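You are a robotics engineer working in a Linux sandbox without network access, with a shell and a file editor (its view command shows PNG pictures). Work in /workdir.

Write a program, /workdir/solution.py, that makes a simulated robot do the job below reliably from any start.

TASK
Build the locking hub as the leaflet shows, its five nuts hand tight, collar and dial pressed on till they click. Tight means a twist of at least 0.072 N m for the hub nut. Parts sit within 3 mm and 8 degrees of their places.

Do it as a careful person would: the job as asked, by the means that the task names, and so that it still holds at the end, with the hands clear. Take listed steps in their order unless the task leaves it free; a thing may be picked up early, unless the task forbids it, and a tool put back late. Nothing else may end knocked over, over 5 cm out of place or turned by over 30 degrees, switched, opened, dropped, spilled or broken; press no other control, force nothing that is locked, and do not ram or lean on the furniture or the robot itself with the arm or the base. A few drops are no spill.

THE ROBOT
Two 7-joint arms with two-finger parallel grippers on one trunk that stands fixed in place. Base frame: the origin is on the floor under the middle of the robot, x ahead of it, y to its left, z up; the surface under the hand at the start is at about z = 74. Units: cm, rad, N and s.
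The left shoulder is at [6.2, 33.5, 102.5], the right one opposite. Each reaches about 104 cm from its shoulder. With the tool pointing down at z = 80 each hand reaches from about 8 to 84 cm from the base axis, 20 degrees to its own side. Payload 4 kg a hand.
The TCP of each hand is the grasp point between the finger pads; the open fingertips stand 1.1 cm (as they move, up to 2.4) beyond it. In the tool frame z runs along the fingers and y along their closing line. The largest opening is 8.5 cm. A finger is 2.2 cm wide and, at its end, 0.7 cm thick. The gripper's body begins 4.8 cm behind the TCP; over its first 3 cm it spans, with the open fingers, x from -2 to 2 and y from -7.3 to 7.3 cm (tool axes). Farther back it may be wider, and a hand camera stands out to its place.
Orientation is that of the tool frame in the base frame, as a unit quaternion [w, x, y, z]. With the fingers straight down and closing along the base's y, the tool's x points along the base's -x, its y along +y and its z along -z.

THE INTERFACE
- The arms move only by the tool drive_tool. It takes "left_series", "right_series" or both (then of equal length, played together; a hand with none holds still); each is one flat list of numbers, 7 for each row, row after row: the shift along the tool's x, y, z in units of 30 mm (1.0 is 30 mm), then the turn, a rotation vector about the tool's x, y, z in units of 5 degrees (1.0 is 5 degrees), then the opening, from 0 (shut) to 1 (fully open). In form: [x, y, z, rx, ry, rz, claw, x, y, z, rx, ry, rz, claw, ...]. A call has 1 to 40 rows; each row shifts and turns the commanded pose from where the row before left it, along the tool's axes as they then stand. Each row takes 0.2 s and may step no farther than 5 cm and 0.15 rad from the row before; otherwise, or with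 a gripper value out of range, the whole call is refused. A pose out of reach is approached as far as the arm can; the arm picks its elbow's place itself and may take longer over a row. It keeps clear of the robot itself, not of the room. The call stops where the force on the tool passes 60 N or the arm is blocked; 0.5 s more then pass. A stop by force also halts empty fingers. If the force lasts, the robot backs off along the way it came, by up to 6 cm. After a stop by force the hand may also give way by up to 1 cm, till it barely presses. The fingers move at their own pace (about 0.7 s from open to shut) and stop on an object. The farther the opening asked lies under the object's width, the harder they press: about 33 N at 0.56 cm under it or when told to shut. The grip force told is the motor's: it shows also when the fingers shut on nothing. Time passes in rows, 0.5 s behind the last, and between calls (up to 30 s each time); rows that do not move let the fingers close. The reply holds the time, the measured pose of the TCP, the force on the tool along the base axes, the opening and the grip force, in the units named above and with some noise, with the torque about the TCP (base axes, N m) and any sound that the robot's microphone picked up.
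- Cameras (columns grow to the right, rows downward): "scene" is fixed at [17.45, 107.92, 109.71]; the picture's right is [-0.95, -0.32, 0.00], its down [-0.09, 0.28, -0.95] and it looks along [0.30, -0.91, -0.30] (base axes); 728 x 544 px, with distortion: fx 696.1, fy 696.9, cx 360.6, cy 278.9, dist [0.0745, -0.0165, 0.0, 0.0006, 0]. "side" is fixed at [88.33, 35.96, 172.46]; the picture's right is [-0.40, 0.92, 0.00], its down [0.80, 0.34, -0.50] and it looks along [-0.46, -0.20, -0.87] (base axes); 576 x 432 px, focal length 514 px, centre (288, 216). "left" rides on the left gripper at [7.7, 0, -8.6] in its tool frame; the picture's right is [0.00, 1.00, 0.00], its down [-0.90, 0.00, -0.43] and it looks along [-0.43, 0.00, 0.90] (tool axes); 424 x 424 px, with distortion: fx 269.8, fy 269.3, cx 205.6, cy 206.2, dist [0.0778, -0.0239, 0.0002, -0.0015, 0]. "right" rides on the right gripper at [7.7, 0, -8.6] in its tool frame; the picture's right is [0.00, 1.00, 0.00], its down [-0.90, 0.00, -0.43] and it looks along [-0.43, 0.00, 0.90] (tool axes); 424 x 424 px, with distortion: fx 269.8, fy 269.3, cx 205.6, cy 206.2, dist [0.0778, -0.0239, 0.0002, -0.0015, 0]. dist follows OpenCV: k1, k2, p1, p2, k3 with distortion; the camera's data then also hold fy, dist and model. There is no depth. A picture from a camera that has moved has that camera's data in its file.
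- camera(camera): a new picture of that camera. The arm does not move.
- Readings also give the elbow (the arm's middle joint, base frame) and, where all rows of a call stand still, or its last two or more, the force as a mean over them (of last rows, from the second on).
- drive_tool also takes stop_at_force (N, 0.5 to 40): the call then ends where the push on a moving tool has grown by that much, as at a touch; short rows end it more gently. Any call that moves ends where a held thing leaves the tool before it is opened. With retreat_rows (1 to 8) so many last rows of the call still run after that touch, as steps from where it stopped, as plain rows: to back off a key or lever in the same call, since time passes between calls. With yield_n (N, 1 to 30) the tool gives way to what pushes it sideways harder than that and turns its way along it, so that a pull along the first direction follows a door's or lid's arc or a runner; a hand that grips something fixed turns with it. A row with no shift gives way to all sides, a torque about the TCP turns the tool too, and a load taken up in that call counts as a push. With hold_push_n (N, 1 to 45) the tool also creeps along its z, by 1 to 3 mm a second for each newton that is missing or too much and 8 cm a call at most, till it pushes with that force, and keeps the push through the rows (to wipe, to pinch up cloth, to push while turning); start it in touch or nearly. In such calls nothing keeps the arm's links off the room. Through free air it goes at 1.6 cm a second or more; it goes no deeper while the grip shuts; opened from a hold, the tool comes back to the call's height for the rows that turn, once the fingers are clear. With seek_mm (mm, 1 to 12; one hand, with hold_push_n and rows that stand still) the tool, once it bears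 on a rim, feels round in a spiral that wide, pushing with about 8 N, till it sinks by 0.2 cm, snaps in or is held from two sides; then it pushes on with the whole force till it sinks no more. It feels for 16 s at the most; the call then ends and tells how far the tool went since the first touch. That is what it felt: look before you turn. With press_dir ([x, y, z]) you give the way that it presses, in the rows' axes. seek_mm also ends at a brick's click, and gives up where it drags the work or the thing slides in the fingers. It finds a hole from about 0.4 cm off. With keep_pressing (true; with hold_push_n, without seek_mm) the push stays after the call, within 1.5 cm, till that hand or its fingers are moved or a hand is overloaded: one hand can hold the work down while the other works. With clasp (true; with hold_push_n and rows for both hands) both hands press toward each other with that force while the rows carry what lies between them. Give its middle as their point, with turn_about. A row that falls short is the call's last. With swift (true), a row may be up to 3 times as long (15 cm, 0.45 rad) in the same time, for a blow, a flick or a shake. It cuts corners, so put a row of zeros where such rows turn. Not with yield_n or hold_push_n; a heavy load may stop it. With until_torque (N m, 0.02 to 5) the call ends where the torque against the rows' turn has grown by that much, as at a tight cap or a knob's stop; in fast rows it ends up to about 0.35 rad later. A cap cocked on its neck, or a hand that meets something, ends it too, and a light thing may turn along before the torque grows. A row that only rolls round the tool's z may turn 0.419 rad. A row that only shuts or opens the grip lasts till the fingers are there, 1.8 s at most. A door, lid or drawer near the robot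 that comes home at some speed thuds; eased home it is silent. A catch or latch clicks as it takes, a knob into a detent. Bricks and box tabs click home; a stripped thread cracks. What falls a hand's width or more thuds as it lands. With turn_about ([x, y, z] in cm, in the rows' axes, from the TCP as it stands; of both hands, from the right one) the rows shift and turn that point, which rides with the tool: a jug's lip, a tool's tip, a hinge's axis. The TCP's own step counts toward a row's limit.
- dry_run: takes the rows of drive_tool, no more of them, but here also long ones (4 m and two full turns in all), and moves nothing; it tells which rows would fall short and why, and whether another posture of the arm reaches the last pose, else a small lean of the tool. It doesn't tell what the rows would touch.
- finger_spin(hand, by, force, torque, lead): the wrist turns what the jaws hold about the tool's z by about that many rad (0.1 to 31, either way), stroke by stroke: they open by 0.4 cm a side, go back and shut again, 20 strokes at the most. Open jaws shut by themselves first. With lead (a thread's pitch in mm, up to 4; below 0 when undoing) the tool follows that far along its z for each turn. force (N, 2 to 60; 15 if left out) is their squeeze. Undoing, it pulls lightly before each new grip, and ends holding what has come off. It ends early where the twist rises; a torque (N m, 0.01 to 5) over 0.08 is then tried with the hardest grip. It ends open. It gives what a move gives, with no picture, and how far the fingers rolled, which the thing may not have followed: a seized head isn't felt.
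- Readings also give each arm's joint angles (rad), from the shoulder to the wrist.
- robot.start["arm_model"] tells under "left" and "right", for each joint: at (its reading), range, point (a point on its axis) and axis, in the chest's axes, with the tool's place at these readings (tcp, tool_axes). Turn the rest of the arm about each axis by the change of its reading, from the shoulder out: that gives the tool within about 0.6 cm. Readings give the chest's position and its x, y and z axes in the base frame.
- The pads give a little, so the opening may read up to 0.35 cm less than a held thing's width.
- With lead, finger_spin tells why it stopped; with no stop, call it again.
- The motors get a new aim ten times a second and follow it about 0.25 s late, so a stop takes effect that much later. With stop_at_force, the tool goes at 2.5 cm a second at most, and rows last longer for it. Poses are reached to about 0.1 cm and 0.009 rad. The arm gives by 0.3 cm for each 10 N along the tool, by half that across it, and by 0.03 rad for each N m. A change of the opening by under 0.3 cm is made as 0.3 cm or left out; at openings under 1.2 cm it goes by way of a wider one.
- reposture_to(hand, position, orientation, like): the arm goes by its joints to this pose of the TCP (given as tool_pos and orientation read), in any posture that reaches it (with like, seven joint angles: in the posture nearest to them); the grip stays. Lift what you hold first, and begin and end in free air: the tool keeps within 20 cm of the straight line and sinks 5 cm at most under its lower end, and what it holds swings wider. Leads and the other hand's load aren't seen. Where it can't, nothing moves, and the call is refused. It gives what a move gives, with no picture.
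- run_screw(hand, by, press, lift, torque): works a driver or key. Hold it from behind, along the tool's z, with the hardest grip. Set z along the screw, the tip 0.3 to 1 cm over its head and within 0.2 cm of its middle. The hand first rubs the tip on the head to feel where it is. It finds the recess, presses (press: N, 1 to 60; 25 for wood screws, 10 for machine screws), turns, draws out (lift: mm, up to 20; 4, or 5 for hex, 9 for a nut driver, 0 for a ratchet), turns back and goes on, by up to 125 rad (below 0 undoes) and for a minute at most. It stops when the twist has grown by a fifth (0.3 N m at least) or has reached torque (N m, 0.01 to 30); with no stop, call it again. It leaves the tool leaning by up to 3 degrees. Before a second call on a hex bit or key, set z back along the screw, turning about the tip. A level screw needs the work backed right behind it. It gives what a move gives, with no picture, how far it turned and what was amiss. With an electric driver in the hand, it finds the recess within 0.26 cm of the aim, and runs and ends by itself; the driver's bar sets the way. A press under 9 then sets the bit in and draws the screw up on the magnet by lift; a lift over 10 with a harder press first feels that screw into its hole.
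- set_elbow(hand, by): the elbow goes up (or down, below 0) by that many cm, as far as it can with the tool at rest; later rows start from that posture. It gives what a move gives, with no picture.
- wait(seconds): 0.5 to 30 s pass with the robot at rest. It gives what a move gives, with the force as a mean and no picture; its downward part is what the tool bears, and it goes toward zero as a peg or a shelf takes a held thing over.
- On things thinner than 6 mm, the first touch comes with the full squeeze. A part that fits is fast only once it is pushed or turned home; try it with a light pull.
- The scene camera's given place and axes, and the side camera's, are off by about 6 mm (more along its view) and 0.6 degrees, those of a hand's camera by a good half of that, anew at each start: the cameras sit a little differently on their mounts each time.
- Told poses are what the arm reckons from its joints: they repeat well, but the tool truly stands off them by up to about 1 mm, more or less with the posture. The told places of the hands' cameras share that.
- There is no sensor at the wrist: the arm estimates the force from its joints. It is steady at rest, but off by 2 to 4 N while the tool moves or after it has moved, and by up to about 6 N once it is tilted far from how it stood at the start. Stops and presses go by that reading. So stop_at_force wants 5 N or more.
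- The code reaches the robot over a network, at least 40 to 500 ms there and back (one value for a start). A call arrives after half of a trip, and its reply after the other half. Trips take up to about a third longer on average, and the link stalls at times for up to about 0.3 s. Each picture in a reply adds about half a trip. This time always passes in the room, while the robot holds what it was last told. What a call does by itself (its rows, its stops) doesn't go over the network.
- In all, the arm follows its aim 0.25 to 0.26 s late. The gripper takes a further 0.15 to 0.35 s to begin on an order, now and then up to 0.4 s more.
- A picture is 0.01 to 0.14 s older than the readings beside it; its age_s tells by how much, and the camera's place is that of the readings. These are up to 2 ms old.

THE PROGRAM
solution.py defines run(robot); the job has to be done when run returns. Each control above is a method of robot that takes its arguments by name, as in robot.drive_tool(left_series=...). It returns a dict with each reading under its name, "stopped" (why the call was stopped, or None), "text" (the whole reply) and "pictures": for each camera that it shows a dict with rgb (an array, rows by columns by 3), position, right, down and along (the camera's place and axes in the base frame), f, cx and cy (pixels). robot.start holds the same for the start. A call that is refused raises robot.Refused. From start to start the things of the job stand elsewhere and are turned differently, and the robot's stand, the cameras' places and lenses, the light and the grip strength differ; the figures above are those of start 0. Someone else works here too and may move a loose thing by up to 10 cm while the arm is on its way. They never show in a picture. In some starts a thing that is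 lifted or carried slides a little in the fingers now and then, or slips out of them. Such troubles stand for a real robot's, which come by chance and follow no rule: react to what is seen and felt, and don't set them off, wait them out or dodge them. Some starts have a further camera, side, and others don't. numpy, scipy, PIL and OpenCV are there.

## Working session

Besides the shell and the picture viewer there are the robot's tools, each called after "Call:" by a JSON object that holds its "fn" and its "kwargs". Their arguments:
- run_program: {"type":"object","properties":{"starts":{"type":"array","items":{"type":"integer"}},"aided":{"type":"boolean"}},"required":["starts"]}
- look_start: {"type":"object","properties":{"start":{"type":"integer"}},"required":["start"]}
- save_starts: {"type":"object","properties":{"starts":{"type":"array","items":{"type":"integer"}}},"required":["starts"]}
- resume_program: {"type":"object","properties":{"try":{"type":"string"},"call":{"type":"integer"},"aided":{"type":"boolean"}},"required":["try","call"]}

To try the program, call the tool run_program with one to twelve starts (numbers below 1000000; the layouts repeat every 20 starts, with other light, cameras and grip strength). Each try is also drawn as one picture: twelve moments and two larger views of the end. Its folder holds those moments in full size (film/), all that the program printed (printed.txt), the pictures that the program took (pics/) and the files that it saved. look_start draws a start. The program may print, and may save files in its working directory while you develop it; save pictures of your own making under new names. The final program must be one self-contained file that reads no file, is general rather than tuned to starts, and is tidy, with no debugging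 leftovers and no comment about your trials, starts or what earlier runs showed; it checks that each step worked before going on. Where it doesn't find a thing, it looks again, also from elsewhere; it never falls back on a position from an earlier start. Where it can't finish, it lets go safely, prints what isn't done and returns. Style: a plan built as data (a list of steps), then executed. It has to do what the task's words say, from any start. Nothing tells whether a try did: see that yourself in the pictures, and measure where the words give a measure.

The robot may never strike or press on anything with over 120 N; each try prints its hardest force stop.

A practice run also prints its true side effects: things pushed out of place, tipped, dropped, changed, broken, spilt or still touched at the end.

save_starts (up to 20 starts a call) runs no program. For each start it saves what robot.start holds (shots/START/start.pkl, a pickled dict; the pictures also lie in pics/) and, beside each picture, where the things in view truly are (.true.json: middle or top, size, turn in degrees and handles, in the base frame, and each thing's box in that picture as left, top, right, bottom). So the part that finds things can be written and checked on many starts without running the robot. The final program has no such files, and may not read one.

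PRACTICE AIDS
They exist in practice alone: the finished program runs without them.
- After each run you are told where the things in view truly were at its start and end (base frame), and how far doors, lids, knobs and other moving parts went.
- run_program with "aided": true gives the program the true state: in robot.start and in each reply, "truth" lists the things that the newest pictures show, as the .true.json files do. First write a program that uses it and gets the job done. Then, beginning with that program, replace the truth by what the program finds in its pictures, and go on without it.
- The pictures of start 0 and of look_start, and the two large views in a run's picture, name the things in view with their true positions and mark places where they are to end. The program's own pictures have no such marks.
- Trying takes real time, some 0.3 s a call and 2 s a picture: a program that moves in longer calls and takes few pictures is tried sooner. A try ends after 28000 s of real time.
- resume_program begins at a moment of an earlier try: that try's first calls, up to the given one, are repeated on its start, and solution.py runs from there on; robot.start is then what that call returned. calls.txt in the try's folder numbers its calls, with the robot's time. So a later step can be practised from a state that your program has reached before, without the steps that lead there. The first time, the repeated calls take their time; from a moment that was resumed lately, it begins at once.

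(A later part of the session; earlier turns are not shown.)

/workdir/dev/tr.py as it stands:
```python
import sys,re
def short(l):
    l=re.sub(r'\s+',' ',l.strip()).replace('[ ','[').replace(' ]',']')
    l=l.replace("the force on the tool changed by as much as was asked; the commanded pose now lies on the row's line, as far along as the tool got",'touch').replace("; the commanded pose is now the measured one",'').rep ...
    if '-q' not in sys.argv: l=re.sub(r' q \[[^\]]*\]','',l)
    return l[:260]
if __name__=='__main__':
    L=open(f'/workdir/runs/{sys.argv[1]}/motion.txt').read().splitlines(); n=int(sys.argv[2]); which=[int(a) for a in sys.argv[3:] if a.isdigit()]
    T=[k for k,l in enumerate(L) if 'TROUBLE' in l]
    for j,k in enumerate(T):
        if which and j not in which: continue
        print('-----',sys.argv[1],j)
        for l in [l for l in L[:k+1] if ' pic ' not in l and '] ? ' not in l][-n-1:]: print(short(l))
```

Call:
{"fn": "run_program", "kwargs": {"starts": [69,70,71,72,73,74,75,76,77,78,79,80], "aided": true}}

```text
start 69: the program ran to its end; ended at 1413 s after 450 calls; force stops 0; side effects: none; picture: runs/016_start69/film.png
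truly, at the start (base frame, cm): thrust washer middle [55.8, -23.1, 77.2], turned -68.0 degrees; drive gear middle [55.8, 9.6, 75.2], turned 99.0 degrees; clutch ring middle [51.6, 20.5, 74.7], turned 157.0 degrees; hub body middle [44.1, 32.7, 75.7], turned 93.0 degrees; hub cover middle [29.2, 20.2, 74.6], turned -14.0 degrees; stud spacer middle [46.7, -16.6, 77.2], turned -68.0 degrees; stud spacer middle [48.5, -21.2, 77.2], turned -68.0 degrees; stud spacer middle [50.4, -25.9, 77.2], turned -68.0 degrees; stud spacer middle [52.0, -13.2, 77.2], turned -68.0 degrees; stud spacer middle [53.6, -17.2, 77.2], turned -68.0 degrees; retaining collar middle [22.5, 8.9, 74.4], turned 26.0 degrees; hub nut middle [29.1, -8.3, 74.6], turned 62.0 degrees; hub nut middle [36.2, -28.2, 74.6], turned 158.0 degrees; hub nut middle [35.0, -35.7, 74.6], turned -120.0 degrees; hub nut middle [26.8, -0.4, 74.6], turned 127.0 degrees; hub nut middle [51.2, -34.2, 74.6], turned -28.0 degrees
truly, at the end (base frame, cm): thrust washer middle [42.5, 1.0, 79.4], turned -57.0 degrees; drive gear middle [42.5, 1.0, 80.8], turned 80.0 degrees; clutch ring middle [42.5, 1.0, 81.3], turned 159.0 degrees; hub body middle [42.5, 1.1, 80.9], turned 54.0 degrees; hub cover middle [42.5, 1.0, 83.2], turned -18.0 degrees; stud spacer middle [39.0, -1.5, 84.0], turned -107.0 degrees; stud spacer middle [46.9, 1.0, 84.0], turned -106.0 degrees; stud spacer middle [38.9, 3.6, 84.0], turned 66.0 degrees; stud spacer middle [43.8, -3.2, 84.0], turned -107.0 degrees; stud spacer middle [43.8, 5.2, 84.0], turned -107.0 degrees; retaining collar middle [42.5, 1.0, 82.4], turned 63.0 degrees; hub nut middle [38.9, 3.6, 84.9], turned -66.0 degrees; hub nut middle [43.9, 5.2, 84.9], turned 53.0 degrees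; hub nut middle [43.9, -3.2, 84.9], turned 167.0 degrees; hub nut middle [46.9, 1.0, 84.9], turned -10.0 degrees; hub nut middle [38.9, -1.6, 84.9], turned -132.0 degrees
The hub is built.

start 70: the program ran to its end; ended at 1599 s after 455 calls; force stops 0; side effects: none; picture: runs/016_start70/film.png
truly, at the start (base frame, cm): thrust washer middle [49.9, -21.7, 77.2], turned -96.0 degrees; drive gear middle [33.0, -1.3, 75.2], turned -166.0 degrees; clutch ring middle [31.3, 40.5, 74.7], turned -67.0 degrees; hub body middle [42.7, 26.3, 75.7], turned -38.0 degrees; hub cover middle [51.7, 42.1, 74.6], turned -6.0 degrees; stud spacer middle [45.0, -11.7, 77.2], turned -96.0 degrees; stud spacer middle [44.5, -16.7, 77.2], turned -96.0 degrees; stud spacer middle [43.9, -21.6, 77.2], turned -96.0 degrees; stud spacer middle [51.3, -11.2, 77.2], turned -96.0 degrees; stud spacer middle [50.8, -15.5, 77.2], turned -96.0 degrees; retaining collar middle [29.5, 31.9, 74.4], turned -16.0 degrees; hub nut middle [27.9, -26.6, 74.6], turned 164.0 degrees; hub nut middle [32.1, 6.0, 74.6], turned 95.0 degrees; hub nut middle [57.8, 11.3, 74.6], turned 75.0 degrees; hub nut middle [25.5, 5.2, 74.6], turned 60.0 degrees; hub nut middle [53.1, 8.3, 74.6], turned -19.0 degrees
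truly, at the end (base frame, cm): thrust washer middle [42.5, 11.0, 79.4], turned -119.0 degrees; drive gear middle [42.5, 10.9, 80.8], turned -158.0 degrees; clutch ring middle [42.4, 11.0, 81.3], turned -98.0 degrees; hub body middle [42.5, 11.0, 80.9], turned -18.0 degrees; hub cover middle [42.5, 11.0, 83.2], turned -18.0 degrees; stud spacer middle [43.8, 15.2, 84.0], turned -104.0 degrees; stud spacer middle [43.8, 6.9, 84.0], turned -72.0 degrees; stud spacer middle [46.9, 11.0, 84.0], turned -120.0 degrees; stud spacer middle [38.9, 13.6, 84.0], turned -86.0 degrees; stud spacer middle [38.9, 8.4, 84.0], turned -107.0 degrees; retaining collar middle [42.5, 11.0, 82.4], turned -64.0 degrees; hub nut middle [38.9, 8.4, 84.9], turned 136.0 degrees; hub nut middle [43.9, 15.2, 84.9], turned 76.0 degrees; hub nut middle [38.9, 13.6, 84.9], turned 17.0 degrees; hub nut middle [46.9, 11.0, 84.9], turned 18.0 degrees; hub nut middle [43.9, 6.8, 84.9], turned 138.0 degrees
The hub is built.

start 71: the program ran to its end; ended at 858 s after 378 calls; force stops 0; side effects: none; picture: runs/016_start71/film.png
truly, at the start (base frame, cm): thrust washer middle [47.2, -25.8, 77.2], turned -78.0 degrees; drive gear middle [31.8, 36.7, 75.2], turned 18.0 degrees; clutch ring middle [33.0, 21.1, 74.7], turned 66.0 degrees; hub body middle [45.3, 21.0, 75.7], turned -91.0 degrees; hub cover middle [48.0, 42.9, 74.6], turned -147.0 degrees; stud spacer middle [39.4, -17.8, 77.2], turned -78.0 degrees; stud spacer middle [40.4, -22.7, 77.2], turned -78.0 degrees; stud spacer middle [41.5, -27.6, 77.2], turned -78.0 degrees; stud spacer middle [45.2, -15.4, 77.2], turned -78.0 degrees; stud spacer middle [46.1, -19.7, 77.2], turned -78.0 degrees; retaining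 collar middle [28.5, 44.7, 74.4], turned -31.0 degrees; hub nut middle [27.5, 6.7, 74.6], turned -57.0 degrees; hub nut middle [25.2, -0.9, 74.6], turned -175.0 degrees; hub nut middle [29.7, -17.7, 74.6], turned 17.0 degrees; hub nut middle [30.5, -36.0, 74.6], turned -147.0 degrees; hub nut middle [23.2, 9.8, 74.6], turned -100.0 degrees
truly, at the end (base frame, cm): thrust washer middle [42.5, 1.0, 79.4], turned -59.0 degrees; drive gear middle [42.5, 1.0, 80.8], turned -1.0 degrees; clutch ring middle [42.5, 1.0, 81.3], turned 81.0 degrees; hub body middle [59.7, 26.6, 75.7], turned 51.0 degrees; hub cover middle [42.5, 1.0, 82.6], turned -162.0 degrees; stud spacer middle [38.9, 3.6, 83.4], turned -68.0 degrees; stud spacer middle [46.9, 1.1, 83.4], turned -69.0 degrees; stud spacer middle [43.8, -3.2, 83.4], turned -74.0 degrees; stud spacer middle [39.0, -1.5, 83.4], turned -88.0 degrees; stud spacer middle [43.9, 5.2, 83.4], turned -67.0 degrees; retaining collar middle [42.5, 1.0, 82.4], turned -73.0 degrees; hub nut middle [27.5, 6.7, 74.6], turned -57.0 degrees; hub nut middle [25.2, -0.9, 74.6], turned -175.0 degrees; hub nut middle [46.9, 1.0, 84.9], turned -55.0 degrees; hub nut middle [30.5, -36.0, 74.6], turned -147.0 degrees; hub nut middle [23.2, 9.8, 74.6], turned -100.0 degrees
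hub body over the studs: the fingers are 0.0 cm apart, which does not fit the hub body
tighten nut 1: the nut did not come tight on its seat
tighten nut 1: the nut did not come tight on its seat
tighten nut 1: the nut did not come tight on its seat
Not done: tighten nut 1; nut onto stud 3; tighten nut 3; nut onto stud 5; tighten nut 5; nut onto stud 2; tighten nut 2; nut onto stud 4; tighten nut 4; dial into the cover; press the dial till it clicks

start 72: the program ran to its end; ended at 422 s after 213 calls; force stops 0; side effects: none; picture: runs/016_start72/film.png
truly, at the start (base frame, cm): thrust washer middle [62.5, -21.3, 77.2], turned -75.0 degrees; drive gear middle [40.8, -12.7, 75.2], turned 48.0 degrees; clutch ring middle [30.4, 13.6, 74.7], turned 137.0 degrees; hub body middle [63.8, 14.1, 75.7], turned -81.0 degrees; hub cover middle [50.8, 35.5, 74.6], turned 146.0 degrees; stud spacer middle [54.3, -13.7, 77.2], turned -75.0 degrees; stud spacer middle [55.6, -18.6, 77.2], turned -75.0 degrees; stud spacer middle [56.9, -23.4, 77.2], turned -75.0 degrees; stud spacer middle [60.0, -11.0, 77.2], turned -75.0 degrees; stud spacer middle [61.1, -15.2, 77.2], turned -75.0 degrees; retaining collar middle [36.5, 38.9, 74.4], turned 47.0 degrees; hub nut middle [48.3, 17.9, 74.6], turned -93.0 degrees; hub nut middle [70.6, -28.0, 74.6], turned 111.0 degrees; hub nut middle [39.5, -21.2, 74.6], turned 104.0 degrees; hub nut middle [44.2, -25.7, 74.6], turned 114.0 degrees; hub nut middle [41.5, -1.6, 74.6], turned 119.0 degrees
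truly, at the end (base frame, cm): thrust washer middle [52.5, 1.0, 79.4], turned -59.0 degrees; drive gear middle [52.5, 1.0, 80.8], turned 31.0 degrees; clutch ring middle [52.4, 1.0, 81.3], turned 164.0 degrees; hub body middle [63.8, 14.1, 75.7], turned -81.0 degrees; hub cover middle [50.8, 35.5, 74.6], turned 146.0 degrees; stud spacer middle [54.3, -13.7, 77.2], turned -75.0 degrees; stud spacer middle [55.6, -18.6, 77.2], turned -75.0 degrees; stud spacer middle [56.9, -23.4, 77.2], turned -75.0 degrees; stud spacer middle [60.0, -11.0, 77.2], turned -75.0 degrees; stud spacer middle [61.1, -15.2, 77.2], turned -75.0 degrees; retaining collar middle [37.4, 37.5, 74.4], turned 61.0 degrees; hub nut middle [48.3, 17.9, 74.6], turned -93.0 degrees; hub nut middle [70.6, -28.0, 74.6], turned 111.0 degrees; hub nut middle [39.5, -21.2, 74.6], turned 104.0 degrees; hub nut middle [44.2, -25.7, 74.6], turned 114.0 degrees; hub nut middle [41.5, -1.6, 74.6], turned 119.0 degrees
retaining collar onto the shaft: the fingers are 0.0 cm apart, which does not fit the retaining collar
press the collar till it clicks: no click was heard
press the collar till it clicks: no click was heard
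press the collar till it clicks: no click was heard
Not done: press the collar till it clicks; hub body over the studs; hub cover over the studs; spacer onto stud 1; spacer onto stud 2; spacer onto stud 3; spacer onto stud 4; spacer onto stud 5; nut onto stud 1; tighten nut 1; nut onto stud 3; tighten nut 3; nut onto stud 5; tighten nut 5; nut onto stud 2; tighten nut 2; nut onto stud 4; tighten nut 4; dial into the cover; press the dial till it clicks

start 73: the program ran to its end; ended at 1647 s after 520 calls; force stops 0; side effects: none; picture: runs/016_start73/film.png
truly, at the start (base frame, cm): thrust washer middle [56.0, -24.0, 77.2], turned -97.0 degrees; drive gear middle [42.7, 17.8, 75.2], turned -62.0 degrees; clutch ring middle [49.4, 36.0, 74.7], turned -95.0 degrees; hub body middle [60.0, 23.0, 75.7], turned 24.0 degrees; hub cover middle [63.1, 45.0, 74.6], turned 83.0 degrees; stud spacer middle [51.2, -13.9, 77.2], turned -97.0 degrees; stud spacer middle [50.6, -18.9, 77.2], turned -97.0 degrees; stud spacer middle [50.0, -23.9, 77.2], turned -97.0 degrees; stud spacer middle [57.5, -13.5, 77.2], turned -97.0 degrees; stud spacer middle [56.9, -17.9, 77.2], turned -97.0 degrees; retaining collar middle [47.8, 26.6, 74.4], turned -169.0 degrees; hub nut middle [36.3, 10.5, 74.6], turned 89.0 degrees; hub nut middle [39.3, -2.2, 74.6], turned 11.0 degrees; hub nut middle [69.8, -28.6, 74.6], turned -145.0 degrees; hub nut middle [39.9, -7.5, 74.6], turned 78.0 degrees; hub nut middle [62.3, -3.3, 74.6], turned 166.0 degrees
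truly, at the end (base frame, cm): thrust washer middle [52.4, 6.0, 79.4], turned -30.0 degrees; drive gear middle [52.5, 6.0, 80.8], turned -81.0 degrees; clutch ring middle [52.5, 6.0, 81.3], turned -115.0 degrees; hub body middle [52.5, 6.1, 80.9], turned 54.0 degrees; hub cover middle [52.5, 6.0, 83.2], turned 54.0 degrees; stud spacer middle [49.0, 8.6, 84.0], turned -104.0 degrees; stud spacer middle [53.9, 10.2, 84.0], turned -36.0 degrees; stud spacer middle [53.9, 1.8, 84.0], turned -121.0 degrees; stud spacer middle [56.9, 6.0, 84.0], turned -39.0 degrees; stud spacer middle [48.9, 3.5, 84.0], turned -104.0 degrees; retaining collar middle [52.5, 6.0, 82.4], turned -177.0 degrees; hub nut middle [53.9, 1.8, 84.9], turned 22.0 degrees; hub nut middle [56.9, 6.0, 84.9], turned -123.0 degrees; hub nut middle [53.9, 10.2, 84.9], turned 177.0 degrees; hub nut middle [48.9, 8.6, 84.9], turned 0.0 degrees; hub nut middle [48.9, 3.4, 84.9], turned -122.0 degrees
spacer onto stud 2: the stud spacer is not where it was seen
spacer onto stud 2: the stud spacer is not where it was seen
spacer onto stud 3: the stud spacer is not where it was seen
The hub is built.

start 74: the program ran to its end; ended at 1490 s after 472 calls; force stops 0; side effects: none; picture: runs/016_start74/film.png
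truly, at the start (base frame, cm): thrust washer middle [52.7, -19.7, 77.2], turned -67.0 degrees; drive gear middle [30.4, 17.6, 75.2], turned 103.0 degrees; clutch ring middle [34.8, 47.3, 74.7], turned -172.0 degrees; hub body middle [45.1, 25.4, 75.7], turned 168.0 degrees; hub cover middle [60.5, 56.1, 74.6], turned -112.0 degrees; stud spacer middle [43.5, -13.4, 77.2], turned -67.0 degrees; stud spacer middle [45.4, -18.0, 77.2], turned -67.0 degrees; stud spacer middle [47.4, -22.6, 77.2], turned -67.0 degrees; stud spacer middle [48.7, -9.9, 77.2], turned -67.0 degrees; stud spacer middle [50.4, -13.9, 77.2], turned -67.0 degrees; retaining collar middle [45.6, 39.2, 74.4], turned 20.0 degrees; hub nut middle [33.4, 10.0, 74.6], turned -54.0 degrees; hub nut middle [44.6, -34.5, 74.6], turned 122.0 degrees; hub nut middle [38.2, -30.1, 74.6], turned 147.0 degrees; hub nut middle [57.2, 10.6, 74.6], turned 29.0 degrees; hub nut middle [70.0, -24.5, 74.6], turned 23.0 degrees
truly, at the end (base frame, cm): thrust washer middle [47.5, 11.0, 79.4], turned -58.0 degrees; drive gear middle [47.5, 11.0, 80.8], turned 119.0 degrees; clutch ring middle [47.6, 11.1, 81.3], turned 146.0 degrees; hub body middle [47.5, 11.0, 80.9], turned -162.0 degrees; hub cover middle [47.5, 11.0, 83.2], turned -162.0 degrees; stud spacer middle [43.9, 8.4, 84.0], turned -53.0 degrees; stud spacer middle [51.9, 11.1, 84.0], turned -54.0 degrees; stud spacer middle [48.8, 6.9, 84.0], turned -37.0 degrees; stud spacer middle [48.9, 15.2, 84.0], turned -55.0 degrees; stud spacer middle [43.9, 13.6, 84.0], turned -55.0 degrees; retaining collar middle [47.5, 11.0, 82.4], turned 0.0 degrees; hub nut middle [43.9, 13.6, 84.9], turned -100.0 degrees; hub nut middle [51.9, 11.0, 84.9], turned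 179.0 degrees; hub nut middle [48.9, 6.8, 84.9], turned 51.0 degrees; hub nut middle [43.9, 8.4, 84.9], turned -42.0 degrees; hub nut middle [48.9, 15.2, 84.9], turned 155.0 degrees
The hub is built.

start 75: the program ran to its end; ended at 587 s after 368 calls; force stops 0; side effects: none; picture: runs/016_start75/film.png
truly, at the start (base frame, cm): thrust washer middle [59.1, -21.7, 77.2], turned -99.0 degrees; drive gear middle [30.6, 13.9, 75.2], turned -64.0 degrees; clutch ring middle [32.3, 1.7, 74.7], turned -83.0 degrees; hub body middle [39.4, 29.9, 75.7], turned -104.0 degrees; hub cover middle [44.0, 53.2, 74.6], turned 165.0 degrees; stud spacer middle [54.6, -11.5, 77.2], turned -99.0 degrees; stud spacer middle [53.8, -16.5, 77.2], turned -99.0 degrees; stud spacer middle [53.1, -21.4, 77.2], turned -99.0 degrees; stud spacer middle [60.9, -11.3, 77.2], turned -99.0 degrees; stud spacer middle [60.2, -15.6, 77.2], turned -99.0 degrees; retaining collar middle [62.2, 20.8, 74.4], turned 121.0 degrees; hub nut middle [40.2, -7.4, 74.6], turned 85.0 degrees; hub nut middle [58.6, 9.0, 74.6], turned -126.0 degrees; hub nut middle [35.4, -4.9, 74.6], turned 37.0 degrees; hub nut middle [46.0, -7.6, 74.6], turned -28.0 degrees; hub nut middle [26.7, -20.3, 74.6], turned 170.0 degrees
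truly, at the end (base frame, cm): thrust washer middle [47.5, 6.0, 79.4], turned -58.0 degrees; drive gear middle [47.5, 6.0, 80.8], turned -41.0 degrees; clutch ring middle [47.5, 6.0, 81.3], turned -69.0 degrees; hub body middle [47.5, 6.0, 80.9], turned -90.0 degrees; hub cover middle [47.5, 6.0, 83.2], turned 126.0 degrees; stud spacer middle [43.9, 8.6, 84.0], turned -71.0 degrees; stud spacer middle [48.9, 10.3, 84.0], turned -86.0 degrees; stud spacer middle [48.8, 1.9, 84.0], turned -73.0 degrees; stud spacer middle [43.9, 3.5, 84.0], turned -86.0 degrees; stud spacer middle [51.9, 6.0, 84.0], turned -74.0 degrees; retaining collar middle [47.5, 6.0, 82.4], turned 112.0 degrees; hub nut middle [59.6, 10.6, 74.7], turned 161.0 degrees; hub nut middle [59.1, 9.1, 74.6], turned -143.0 degrees; hub nut middle [35.4, -4.9, 74.6], turned 37.0 degrees; hub nut middle [46.0, -7.6, 74.6], turned -28.0 degrees; hub nut middle [26.7, -20.3, 74.6], turned 170.0 degrees
tighten nut 1: the nut did not come tight on its seat
tighten nut 1: the nut did not come tight on its seat
tighten nut 1: the nut did not come tight on its seat
Not done: tighten nut 1; nut onto stud 3; tighten nut 3; nut onto stud 5; tighten nut 5; nut onto stud 2; tighten nut 2; nut onto stud 4; tighten nut 4; dial into the cover; press the dial till it clicks

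start 76: the program ran to its end; ended at 1428 s after 487 calls; force stops 0; side effects: none; picture: runs/016_start76/film.png
truly, at the start (base frame, cm): thrust washer middle [66.0, -13.2, 77.2], turned -73.0 degrees; drive gear middle [39.3, 5.8, 75.2], turned -86.0 degrees; clutch ring middle [45.3, 29.9, 74.7], turned 35.0 degrees; hub body middle [60.5, 26.0, 75.7], turned 11.0 degrees; hub cover middle [41.9, 44.1, 74.6], turned -16.0 degrees; stud spacer middle [57.5, -6.0, 77.2], turned -73.0 degrees; stud spacer middle [59.0, -10.8, 77.2], turned -73.0 degrees; stud spacer middle [60.5, -15.5, 77.2], turned -73.0 degrees; stud spacer middle [63.1, -3.0, 77.2], turned -73.0 degrees; stud spacer middle [64.4, -7.2, 77.2], turned -73.0 degrees; retaining collar middle [40.7, 15.3, 74.4], turned 150.0 degrees; hub nut middle [41.1, -33.2, 74.6], turned 53.0 degrees; hub nut middle [40.8, -21.3, 74.6], turned 21.0 degrees; hub nut middle [50.7, -3.4, 74.6], turned 77.0 degrees; hub nut middle [36.9, 27.4, 74.6], turned -134.0 degrees; hub nut middle [32.0, 21.1, 74.6], turned 179.0 degrees
truly, at the end (base frame, cm): thrust washer middle [52.5, 11.0, 79.4], turned -58.0 degrees; drive gear middle [52.5, 11.0, 80.8], turned -58.0 degrees; clutch ring middle [52.6, 11.0, 81.3], turned 27.0 degrees; hub body middle [52.5, 11.0, 80.9], turned -18.0 degrees; hub cover middle [52.5, 11.0, 83.2], turned -18.0 degrees; stud spacer middle [53.8, 15.3, 84.0], turned -88.0 degrees; stud spacer middle [56.8, 11.0, 84.0], turned -107.0 degrees; stud spacer middle [53.8, 6.9, 84.0], turned -79.0 degrees; stud spacer middle [49.0, 8.5, 84.0], turned -102.0 degrees; stud spacer middle [49.0, 13.7, 84.0], turned -87.0 degrees; retaining collar middle [52.5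, 11.0, 82.4], turned 27.0 degrees; hub nut middle [48.9, 13.6, 84.9], turned -3.0 degrees; hub nut middle [53.9, 6.8, 84.9], turned -63.0 degrees; hub nut middle [53.5, -12.0, 74.7], turned -53.0 degrees; hub nut middle [56.9, 11.0, 84.9], turned 140.0 degrees; hub nut middle [53.9, 15.2, 84.9], turned 80.0 degrees
nut onto stud 4: the fingers are 0.0 cm apart, which does not fit the hub nut
tighten nut 4: the nut did not come tight on its seat
tighten nut 4: the nut did not come tight on its seat
tighten nut 4: the nut did not come tight on its seat
Not done: tighten nut 4; dial into the cover; press the dial till it clicks

start 77: the program ran to its end; ended at 1490 s after 484 calls; force stops 0; side effects: none; picture: runs/016_start77/film.png
truly, at the start (base frame, cm): thrust washer middle [48.5, -16.7, 77.2], turned -91.0 degrees; drive gear middle [43.0, 45.7, 75.2], turned 132.0 degrees; clutch ring middle [33.5, 17.7, 74.7], turned -15.0 degrees; hub body middle [51.7, 25.7, 75.7], turned -13.0 degrees; hub cover middle [63.0, 45.5, 74.6], turned -169.0 degrees; stud spacer middle [42.7, -7.2, 77.2], turned -91.0 degrees; stud spacer middle [42.6, -12.2, 77.2], turned -91.0 degrees; stud spacer middle [42.5, -17.2, 77.2], turned -91.0 degrees; stud spacer middle [49.0, -6.1, 77.2], turned -91.0 degrees; stud spacer middle [48.9, -10.5, 77.2], turned -91.0 degrees; retaining collar middle [31.3, 42.9, 74.4], turned -173.0 degrees; hub nut middle [33.8, 4.5, 74.6], turned -150.0 degrees; hub nut middle [31.6, -16.6, 74.6], turned -132.0 degrees; hub nut middle [28.3, -0.9, 74.6], turned 32.0 degrees; hub nut middle [33.5, -0.4, 74.6], turned 168.0 degrees; hub nut middle [37.8, -23.7, 74.6], turned -162.0 degrees
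truly, at the end (base frame, cm): thrust washer middle [47.5, 6.0, 79.4], turned -28.0 degrees; drive gear middle [47.5, 6.0, 80.8], turned 100.0 degrees; clutch ring middle [47.5, 5.9, 81.3], turned 11.0 degrees; hub body middle [47.6, 6.0, 80.9], turned -18.0 degrees; hub cover middle [47.4, 6.0, 83.2], turned -162.0 degrees; stud spacer middle [48.8, 1.9, 84.0], turned -2.0 degrees; stud spacer middle [43.9, 8.7, 84.0], turned -138.0 degrees; stud spacer middle [51.8, 6.0, 84.0], turned -3.0 degrees; stud spacer middle [48.9, 10.2, 84.0], turned -37.0 degrees; stud spacer middle [43.9, 3.5, 84.0], turned -26.0 degrees; retaining collar middle [47.5, 6.0, 82.4], turned 156.0 degrees; hub nut middle [43.9, 3.4, 84.9], turned 140.0 degrees; hub nut middle [48.9, 1.8, 84.9], turned 118.0 degrees; hub nut middle [51.9, 6.0, 84.9], turned -63.0 degrees; hub nut middle [48.9, 10.2, 84.9], turned 59.0 degrees; hub nut middle [43.9, 8.6, 84.9], turned 119.0 degrees
drive gear onto the shaft: the fingers are 0.0 cm apart, which does not fit the drive gear
The hub is built.

start 78: the program ran to its end; ended at 1592 s after 523 calls; force stops 0; side effects: none; picture: runs/016_start78/film.png
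truly, at the start (base frame, cm): thrust washer middle [66.6, -12.0, 77.2], turned -89.0 degrees; drive gear middle [37.2, 0.1, 75.2], turned 171.0 degrees; clutch ring middle [39.7, 26.6, 74.7], turned -167.0 degrees; hub body middle [58.7, 32.7, 75.7], turned 26.0 degrees; hub cover middle [43.4, 49.3, 74.6], turned 117.0 degrees; stud spacer middle [60.4, -2.7, 77.2], turned -89.0 degrees; stud spacer middle [60.5, -7.7, 77.2], turned -89.0 degrees; stud spacer middle [60.6, -12.7, 77.2], turned -89.0 degrees; stud spacer middle [66.6, -1.4, 77.2], turned -89.0 degrees; stud spacer middle [66.7, -5.8, 77.2], turned -89.0 degrees; retaining collar middle [39.8, 36.4, 74.4], turned 99.0 degrees; hub nut middle [62.1, 10.2, 74.6], turned 179.0 degrees; hub nut middle [56.9, -22.8, 74.6], turned -93.0 degrees; hub nut middle [44.8, -5.6, 74.6], turned 130.0 degrees; hub nut middle [33.0, -7.3, 74.6], turned -25.0 degrees; hub nut middle [34.2, -24.3, 74.6], turned 44.0 degrees
truly, at the end (base frame, cm): thrust washer middle [52.5, 11.0, 79.4], turned -119.0 degrees; drive gear middle [52.5, 11.0, 80.8], turned 142.0 degrees; clutch ring middle [52.6, 11.0, 81.3], turned -174.0 degrees; hub body middle [52.5, 11.1, 80.9], turned -18.0 degrees; hub cover middle [48.8, 42.1, 74.6], turned 103.0 degrees; stud spacer middle [48.9, 8.4, 82.8], turned -63.0 degrees; stud spacer middle [56.9, 11.0, 82.8], turned -34.0 degrees; stud spacer middle [48.9, 13.6, 82.8], turned -145.0 degrees; stud spacer middle [53.9, 15.2, 82.8], turned -63.0 degrees; stud spacer middle [53.9, 6.8, 82.8], turned -115.0 degrees; retaining collar middle [52.5, 11.0, 82.4], turned 81.0 degrees; hub nut middle [61.9, 10.3, 74.6], turned 177.0 degrees; hub nut middle [48.9, 13.6, 84.9], turned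 -174.0 degrees; hub nut middle [56.9, 11.0, 84.9], turned 68.0 degrees; hub nut middle [53.9, 6.8, 84.9], turned -112.0 degrees; hub nut middle [53.9, 15.2, 84.9], turned -51.0 degrees
hub cover over the studs: the fingers are 2.1 cm apart, which does not fit the hub cover
nut onto stud 4: the fingers are 0.0 cm apart, which does not fit the hub nut
nut onto stud 4: the fingers are 0.0 cm apart, which does not fit the hub nut
tighten nut 4: the nut did not come tight on its seat
tighten nut 4: the nut did not come tight on its seat
tighten nut 4: the nut did not come tight on its seat
Not done: tighten nut 4; dial into the cover; press the dial till it clicks

start 79: the program ran to its end; ended at 436 s after 214 calls; force stops 0; side effects: none; picture: runs/016_start79/film.png
truly, at the start (base frame, cm): thrust washer middle [40.9, -28.2, 77.2], turned -126.0 degrees; drive gear middle [35.3, 16.1, 75.2], turned -55.0 degrees; clutch ring middle [31.0, 33.7, 74.7], turned -60.0 degrees; hub body middle [49.4, 15.1, 75.7], turned -13.0 degrees; hub cover middle [46.5, 31.7, 74.6], turned -31.0 degrees; stud spacer middle [41.5, -17.1, 77.2], turned -126.0 degrees; stud spacer middle [38.6, -21.1, 77.2], turned -126.0 degrees; stud spacer middle [35.7, -25.2, 77.2], turned -126.0 degrees; stud spacer middle [47.3, -19.7, 77.2], turned -126.0 degrees; stud spacer middle [44.7, -23.3, 77.2], turned -126.0 degrees; retaining collar middle [30.2, 24.8, 74.4], turned -9.0 degrees; hub nut middle [27.1, -14.4, 74.6], turned -32.0 degrees; hub nut middle [30.4, 6.9, 74.6], turned -89.0 degrees; hub nut middle [55.5, -6.2, 74.6], turned -144.0 degrees; hub nut middle [23.3, -32.5, 74.6], turned -36.0 degrees; hub nut middle [34.7, -44.2, 74.6], turned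 107.0 degrees
truly, at the end (base frame, cm): thrust washer middle [42.5, 1.0, 79.4], turned -117.0 degrees; drive gear middle [42.5, 1.0, 80.8], turned -42.0 degrees; clutch ring middle [42.5, 1.0, 81.3], turned -80.0 degrees; hub body middle [49.4, 15.1, 75.7], turned -13.0 degrees; hub cover middle [46.5, 31.7, 74.6], turned -31.0 degrees; stud spacer middle [41.5, -17.1, 77.2], turned -126.0 degrees; stud spacer middle [38.6, -21.1, 77.2], turned -126.0 degrees; stud spacer middle [35.7, -25.2, 77.2], turned -126.0 degrees; stud spacer middle [47.3, -19.7, 77.2], turned -126.0 degrees; stud spacer middle [44.7, -23.3, 77.2], turned -126.0 degrees; retaining collar middle [30.3, 24.7, 74.4], turned -7.0 degrees; hub nut middle [27.1, -14.4, 74.6], turned -32.0 degrees; hub nut middle [30.4, 6.9, 74.6], turned -89.0 degrees; hub nut middle [55.5, -6.2, 74.6], turned -144.0 degrees; hub nut middle [23.3, -32.5, 74.6], turned -36.0 degrees; hub nut middle [34.7, -44.2, 74.6], turned 107.0 degrees
retaining collar onto the shaft: the fingers are 2.5 cm apart, which does not fit the retaining collar
press the collar till it clicks: no click was heard
press the collar till it clicks: no click was heard
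press the collar till it clicks: no click was heard
Not done: press the collar till it clicks; hub body over the studs; hub cover over the studs; spacer onto stud 1; spacer onto stud 2; spacer onto stud 3; spacer onto stud 4; spacer onto stud 5; nut onto stud 1; tighten nut 1; nut onto stud 3; tighten nut 3; nut onto stud 5; tighten nut 5; nut onto stud 2; tighten nut 2; nut onto stud 4; tighten nut 4; dial into the cover; press the dial till it clicks

start 80: the program ran to its end; ended at 1402 s after 483 calls; force stops 0; side effects: none; picture: runs/016_start80/film.png
truly, at the start (base frame, cm): thrust washer middle [55.1, -16.9, 77.2], turned -63.0 degrees; drive gear middle [60.9, 12.1, 75.2], turned -173.0 degrees; clutch ring middle [34.4, 37.8, 74.7], turned 159.0 degrees; hub body middle [55.7, 35.8, 75.7], turned 162.0 degrees; hub cover middle [39.7, 52.8, 74.6], turned 25.0 degrees; stud spacer middle [45.6, -11.2, 77.2], turned -63.0 degrees; stud spacer middle [47.8, -15.6, 77.2], turned -63.0 degrees; stud spacer middle [50.1, -20.1, 77.2], turned -63.0 degrees; stud spacer middle [50.6, -7.3, 77.2], turned -63.0 degrees; stud spacer middle [52.5, -11.2, 77.2], turned -63.0 degrees; retaining collar middle [40.3, 23.1, 74.4], turned -145.0 degrees; hub nut middle [38.3, -2.9, 74.6], turned 174.0 degrees; hub nut middle [26.9, -15.3, 74.6], turned 177.0 degrees; hub nut middle [62.5, -8.1, 74.6], turned 95.0 degrees; hub nut middle [38.0, 16.8, 74.6], turned -98.0 degrees; hub nut middle [51.8, -29.3, 74.6], turned 157.0 degrees
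truly, at the end (base frame, cm): thrust washer middle [47.5, 11.0, 79.4], turned -57.0 degrees; drive gear middle [47.5, 11.0, 80.8], turned 167.0 degrees; clutch ring middle [47.5, 11.0, 81.3], turned 140.0 degrees; hub body middle [47.5, 11.1, 80.9], turned 126.0 degrees; hub cover middle [47.5, 11.1, 83.2], turned -18.0 degrees; stud spacer middle [43.9, 13.6, 84.0], turned -53.0 degrees; stud spacer middle [43.9, 8.4, 84.0], turned -53.0 degrees; stud spacer middle [48.8, 6.9, 84.0], turned -36.0 degrees; stud spacer middle [51.9, 11.1, 84.0], turned -54.0 degrees; stud spacer middle [48.8, 15.2, 84.0], turned -72.0 degrees; retaining collar middle [47.5, 11.0, 82.4], turned -153.0 degrees; hub nut middle [51.9, 11.0, 84.9], turned 56.0 degrees; hub nut middle [43.9, 13.6, 84.9], turned 60.0 degrees; hub nut middle [48.9, 15.2, 84.9], turned 58.0 degrees; hub nut middle [38.0, 16.8, 74.6], turned -98.0 degrees; hub nut middle [48.9, 6.8, 84.9], turned 54.0 degrees
nut onto stud 4: the fingers met something beside the hub nut
tighten nut 4: the nut did not come tight on its seat
tighten nut 4: the nut did not come tight on its seat
tighten nut 4: the nut did not come tight on its seat
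Not done: tighten nut 4; dial into the cover; press the dial till it clicks
```

```bash
cd /workdir/dev && for s in 71 72 77 79; do python tr.py 016_start$s 9 0; done
```

```text
----- 016_start71 0
c143 t233.2 l pose [48.54 18.46 80.15 -0. 0.004 0.929] err [-0.08 0.023 -0.051 -0. 0.004 -0.002] gap 3.51 F [1.1, 0.8, 0.8] 0.0 {'stop_at_force': 8} |
# [43] seen hub body [45.16 21.035 74.057 0. 0. 0.009] [-0.001 0.027] 0.684
c145 t235.6 l pose [48.72 18.46 78.01 -0. 0.004 0.956] err [0.051 -0.071 0.009 -0. 0.004 0.005] gap 3.51 F [0.4, -0.2, 0.9] 0.0 {'stop_at_force': 8} |
c146 t236.9 l pose [48.73 18.51 78.02 -0. 0.004 0.956] err [0.061 -0.021 0.019 -0. 0.004 0.005] gap 2.15 F [0.8, 0.0, 0.4] 27.9 {} |
c147 t238.2 l pose [48.77 18.48 79.53 0. -0.004 0.956] err [0.04 -0.03 0.01 0. -0.009 0.] gap 2.15 F [1.8, -0.4, -6.1] 27.6 {} |
# true in hand [-0.031 4.239 -4.015] tilt 0 yaw -2.509
# [44] held [-0.01 4.338 -3.992 0.001 -0.015 1.543] 0.821 2.15
c149 t239.8 l pose [48.77 18.45 82.72 -0.002 -0.005 0.956] err [0. -0.03 0.015 -0.002 -0.001 -0.] gap 2.15 F [0.7, 0.2, -5.7] 27.7 {} |
c150 t242.3 l pose [48.14 6.19 90.32 -0.002 0.008 0.968] err [2.093 7.438 -0.758 0.011 0.001 -0.007] gap 0.0 F [0.2, 0.2, -0.5] 22.2 {} | stopped in row 10 (left hand): the held thing left the tool
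## call 150 t 242.3 hub body over the studs TROUBLE the fingers are 0.0 cm apart, which does not fit the hub body
----- 016_start72 0
c114 t199.6 l pose [36.53 38.99 77.48 -0.006 -0.001 1.805] err [0.039 0.09 0.002 -0.006 -0.001 0.005] gap 5.12 F [-1.0, 0.1, 0.4] 0.1 {'stop_at_force': 8} |
# [37] seen retaining collar [36.483 38.892 73.982 0. 0. 0.] [-0.008 -0.008] 0.613
c116 t201.4 l pose [36.49 38.77 76.51 0.002 0.006 1.796] err [0.007 -0.122 0.032 0.002 0.006 -0.004] gap 5.12 F [0.7, 1.0, 1.0] 0.0 {'stop_at_force': 8} |
c117 t203.5 l pose [36.5 38.78 76.55 0.002 0.003 1.796] err [0.017 -0.112 0.072 0.002 0.003 -0.004] gap 3.76 F [0.1, 1.0, 1.2] 42.8 {} |
c118 t204.9 l pose [36.5 38.77 78.01 0.002 0.003 1.796] err [0. -0.01 -0.04 0. 0. -0.] gap 3.76 F [-0.2, 1.0, -2.1] 42.4 {} |
# true in hand [0.12 -0.034 -2.51] tilt 0 yaw -0.976
# [38] held [0.162 -0.011 -2.548 -0. -0.034 0.] 0.759 3.76
c120 t206.7 l pose [36.52 38.81 81.25 0.002 0.003 1.796] err [0.02 0.04 0.032 0. 0. 0.] gap 3.76 F [0.0, 0.5, -2.0] 42.2 {} |
c121 t207.8 l pose [40.84 35.3 81.18 -0. 0.006 1.714] err [-11.681 34.281 -8.452 0.032 -0.005 0.456] gap 0.0 F [-0.7, 2.9, -1.6] 30.1 {} | stopped in row 3 (left hand): the held thing left the tool
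## call 121 t 207.8 retaining collar onto the shaft TROUBLE the fingers are 0.0 cm apart, which does not fit the retaining collar
----- 016_start77 0
c68 t122.8 l pose [43.04 45.14 80.72 0.003 0. 1.799] err [-0.017 -0.001 0.051 0.003 0. -0.001] gap 5.24 F [-0.3, -1.3, 1.0] 0.0 {} |
c69 t124.0 l pose [42.98 45.1 79. 0.003 0. 1.799] err [-0.077 -0.041 -0.066 0.003 0. -0.001] gap 5.24 F [1.0, -1.1, 0.4] 0.0 {'stop_at_force': 8} |
# [25] seen drive gear [42.934 45.636 74.033 0. 0. 0.] [0.003 -0.04] 0.596
c71 t125.7 l pose [43.11 45.12 77.52 0.003 0. 1.799] err [0.051 0.02 0.054 0.003 0. -0.001] gap 5.24 F [1.3, -1.7, 2.3] 0.1 {'stop_at_force': 8} |
c72 t127.5 l pose [43.15 45.09 77.54 0.001 0.002 1.799] err [0.091 -0.01 0.074 0.001 0.002 -0.001] gap 3.96 F [0.8, -1.1, 2.2] 26.5 {} |
c73 t128.8 l pose [43.14 45.12 78.98 0.003 0. 1.799] err [-0.01 0.03 -0.06 0.002 -0.001 0.] gap 3.96 F [0.6, -1.0, -1.7] 26.7 {} |
# true in hand [0.568 -0.092 -3.482] tilt 0 yaw 0.505
# [26] held [0.437 -0.002 -3.552 0. 0.042 0.] 0.623 3.96
c75 t130.2 l pose [43.16 45.13 82.35 0.003 0. 1.799] err [0.02 0.01 0.095 0. 0. -0.] gap 0.0 F [1.3, -2.0, 0.4] 18.8 {} | stopped in row 3 (left hand): the held thing left the tool
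## call 75 t 130.2 drive gear onto the shaft TROUBLE the fingers are 0.0 cm apart, which does not fit the drive gear
----- 016_start79 0
# [36] seen retaining collar [30.196 24.707 73.995 0. 0. 0.] [0.111 -0.077] 0.714
# [36] grasp left [30.196 24.707 76.476 0. 0. 1.2] 0.002 False
c112 t207.4 l pose [30.13 24.65 80.57 0.003 -0.005 1.197] err [-0.066 -0.057 -0.112 0.003 -0.005 -0.003] gap 5.12 F [0.6, -0.4, 1.3] 0.1 {} |
c113 t208.9 l pose [30.2 24.74 79.15 0.001 0.006 1.205] err [0.004 0.033 0.074 0.001 0.006 0.005] gap 5.12 F [-0.8, 0.5, 0.5] 0.0 {'stop_at_force': 8} |
c114 t210.4 l pose [30.23 24.73 77.49 -0.002 -0.001 1.197] err [0.034 0.023 0.014 -0.002 -0.001 -0.003] gap 5.12 F [-0.5, 0.6, 1.4] 0.1 {'stop_at_force': 8} |
# [37] seen retaining collar [30.198 24.723 73.962 0. 0. 0.] [0.002 0.016] 0.535
c116 t212.4 l pose [30.19 24.67 76.39 -0.002 -0.001 1.205] err [-0.008 -0.053 -0.086 -0.002 -0.001 0.005] gap 5.12 F [-1.5, 0.1, 1.3] 0.0 {'stop_at_force': 8} |
c117 t214.5 l pose [30.2 24.68 76.41 -0.002 -0.001 1.205] err [0.002 -0.043 -0.066 -0.002 -0.001 0.005] gap 3.69 F [-1.4, 0.2, 1.5] 39.9 {} |
c118 t216.2 l pose [30.15 24.7 77.94 -0.003 -0.002 1.205] err [-0.05 0.02 0.03 -0.002 -0.001 -0.] gap 2.45 F [-1.0, 0.2, 0.2] 1.8 {} | stopped in row 3 (left hand): the held thing left the tool
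## call 118 t 216.2 retaining collar onto the shaft TROUBLE the fingers are 2.5 cm apart, which does not fit the retaining collar
```

```bash
cd /workdir/dev && python st.py 016 | cut -c1-220
```

```text
seek 016_start69 spacer the right tool went since the first touch: [-0.09, 0.0, -0.93] stopped in row 3 (right hand): it sank and bea
seek 016_start70 hub body the left tool went since the first touch: [0.07, -0.06, -2.78] stopped in row 3 (left hand): it sank and bear
jump 016_start70 117 dial into [-0.07 -0.01 -0.    0.   -0.01  0.  ] 0.86
jump 016_start71 21 thrust washer [-0.03 -0.02 -0.02 -0.    0.05  0.  ] 0.707
seek 016_start73 hub body the left tool went since the first touch: [0.08, -0.04, -2.8] stopped in row 3 (left hand): it sank and bears
jump 016_start73 51 hub cover [-0.14  0.05  0.09  0.    0.01  0.  ] 0.507
seek 016_start73 spacer the right tool went since the first touch: [-0.05, -0.05, -0.98] stopped in row 3 (right hand): it sank and b
seek 016_start74 hub body the left tool went since the first touch: [0.04, 0.05, -2.86] stopped in row 3 (left hand): it sank and bears
jump 016_start74 113 nut [-0.67 -0.03 -0.03  0.   -0.01  0.  ] 0.618
jump 016_start74 120 dial into [-0.07 -0.01  0.01  0.   -0.01  0.01] 0.798
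seek 016_start76 hub body the left tool went since the first touch: [-0.13, 0.11, -2.59] stopped in row 3 (left hand): it sank and bear
jump 016_start77 38 drive gear [ 0.21 -0.02  0.01  0.   -0.05  0.  ] 0.615
seek 016_start77 spacer the right tool went since the first touch: [-0.02, -0.04, -0.8] stopped in row 3 (right hand): it sank and be
jump 016_start77 128 dial into [-0.13  0.   -0.02  0.    0.   -0.04] 0.759
seek 016_start78 hub body the left tool went since the first touch: [0.02, 0.1, 0.0]
jump 016_start79 27 drive gear [ 0.17 -0.02  0.02  0.   -0.04  0.  ] 0.51
seek 016_start80 hub body the left tool went since the first touch: [0.01, -0.07, -2.83] stopped in row 3 (left hand): it sank and bear
('held', 'clutch ring') 36 min [ 0.56 -0.03 -2.21 -0.   -0.02] max [ 0.66  0.02 -1.99  0.   -0.  ] share [0.59 0.64 0.7 ]
('held', 'dial into') 15 min [-0.15 -0.02 -3.68 -0.   -0.03] max [ 0.06  0.02 -3.55  0.    0.03] share [0.65 0.74 0.81]
('held', 'drive gear') 37 min [ 0.41 -0.07 -3.56 -0.   -0.06] max [ 0.7   0.07 -3.37  0.    0.05] share [0.47 0.51 0.59]
('held', 'hub body') 28 min [-0.03 -4.36 -4.1  -0.   -0.02] max [ 0.07  4.35 -3.91  0.01 -0.  ] share [0.65 0.72 0.77]
('held', 'hub cover') 28 min [-0.09 -3.8  -2.66 -0.   -0.01] max [ 0.08  3.69 -2.45  0.01  0.03] share [0.43 0.49 0.56]
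('held', 'nut') 119 min [-0.09 -0.04 -2.91  0.   -0.03] max [ 0.69  0.04 -2.75  0.    0.01] share [0.54 0.6  0.73]
('held', 'retaining collar') 31 min [-0.   -0.02 -2.56 -0.   -0.06] max [ 0.16  0.03 -2.43  0.   -0.03] share [0.59 0.66 0.72]
('held', 'spacer') 150 min [-0.1  -0.07 -2.4  -0.   -0.03] max [ 0.13  0.08 -2.21 -0.    0.02] share [0.6 0.7 0.8]
('held', 'thrust washer') 36 min [ 0.54 -0.02 -1.97 -0.   -0.06] max [ 0.69  0.05 -1.81  0.    0.05] share [0.51 0.65 0.75]
('lowered', 'clutch ring') 12 min [-0.06 -0.1  -0.08 -0.01 -0.01] max [0.06 0.06 0.03 0.01 0.01] share [0. 0. 0.]
('lowered', 'dial into') 5 min [-0.02  0.02 -0.01 -0.01 -0.  ] max [0.08 0.07 0.24 0.01 0.01] share [0. 0. 0.]
('lowered', 'drive gear') 12 min [-0.03 -0.08 -0.06 -0.01 -0.  ] max [0.07 0.03 0.11 0.   0.01] share [0. 0. 0.]
('lowered', 'hub body') 15 min [-0.11 -0.14 -0.12 -0.03 -0.03] max [0.08 0.09 2.71 0.01 0.03] share [0. 0. 0.]
('lowered', 'hub cover') 9 min [-0.03 -0.05 -0.09 -0.01 -0.  ] max [0.06 0.06 0.28 0.01 0.01] share [0. 0. 0.]
('lowered', 'retaining collar') 10 min [-0.02 -0.09 -0.08 -0.01 -0.01] max [0.03 0.07 0.06 0.01 0.  ] share [0. 0. 0.]
('lowered', 'spacer') 53 min [-0.07 -0.14 -0.1  -0.01 -0.01] max [0.07 0.04 0.68 0.01 0.01] share [0. 0. 0.]
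('lowered', 'thrust washer') 12 min [-0.04 -0.1  -0.05 -0.01 -0.01] max [0.06 0.02 0.09 0.01 0.01] share [0. 0. 0.]
('seated', 'clutch ring') 12 min [-0.03 -0.01 -0.2  -0.02 -0.02] max [0.04 0.01 0.1  0.01 0.01] share [0.68 0.68 0.78]
('seated', 'dial into') 5 min [-0.04 -0.02  0.12 -0.01 -0.01] max [0.01 0.01 0.19 0.01 0.  ] share [0.85 0.87 0.9 ]
('seated', 'drive gear') 14 min [-0.01 -0.01 -0.16 -0.01 -0.01] max [0.01 0.01 0.08 0.01 0.01] share [0.23 0.36 0.69]
('seated', 'hub body') 10 min [-0.03 -0.06 -0.05 -0.02 -0.01] max [ 0.03 -0.01  0.05  0.01  0.01] share [0.36 0.73 0.8 ]
('seated', 'hub cover') 10 min [-0.04 -0.03 -0.34 -0.02 -0.  ] max [0.02 0.01 0.38 0.02 0.03] share [0.44 0.49 0.68]
('seated', 'nut') 5 min [-0.   -0.   -0.19 -0.   -0.  ] max [0.   0.01 0.3  0.   0.  ] share [0.3  0.31 0.34]
('seated', 'retaining collar') 12 min [-0.01 -0.01 -0.18 -0.   -0.01] max [0.01 0.01 0.12 0.01 0.  ] share [0.39 0.54 0.87]
('seated', 'spacer') 56 min [-0.01 -0.01 -0.28 -0.   -0.  ] max [0.01 0.01 0.21 0.   0.  ] share [0.31 0.33 0.63]
('seated', 'thrust washer') 12 min [-0.02 -0.01 -0.18 -0.01 -0.01] max [ 0.01  0.02  0.09 -0.01 -0.  ] share [0.84 0.88 0.93]
('seated', 'tighten nut') 56 min [-0.02 -0.01 -0.14 -0.   -0.01] max [0.01 0.01 0.16 0.   0.  ] share [0.14 0.33 0.71]
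('seen', 'clutch ring') 24 share [0.59 0.66 0.71]
('seen', 'dial into') 10 share [0.75 0.77 0.81]
('seen', 'drive gear') 26 share [0.55 0.59 0.65]
('seen', 'hub body') 20 share [0.68 0.7  0.78]
('seen', 'hub cover') 20 share [0.6  0.63 0.69]
('seen', 'nut') 88 share [0.56 0.65 0.77]
('seen', 'retaining collar') 24 share [0.54 0.63 0.72]
('seen', 'spacer') 104 share [0.43 0.55 0.7 ]
('seen', 'thrust washer') 24 share [0.68 0.69 0.77]
('touch', 'nut') 39 min [-0.06 -0.24  0.62 -0.01 -0.01] max [0.07 0.15 0.85 0.01 0.01] share [0. 0. 0.]
```

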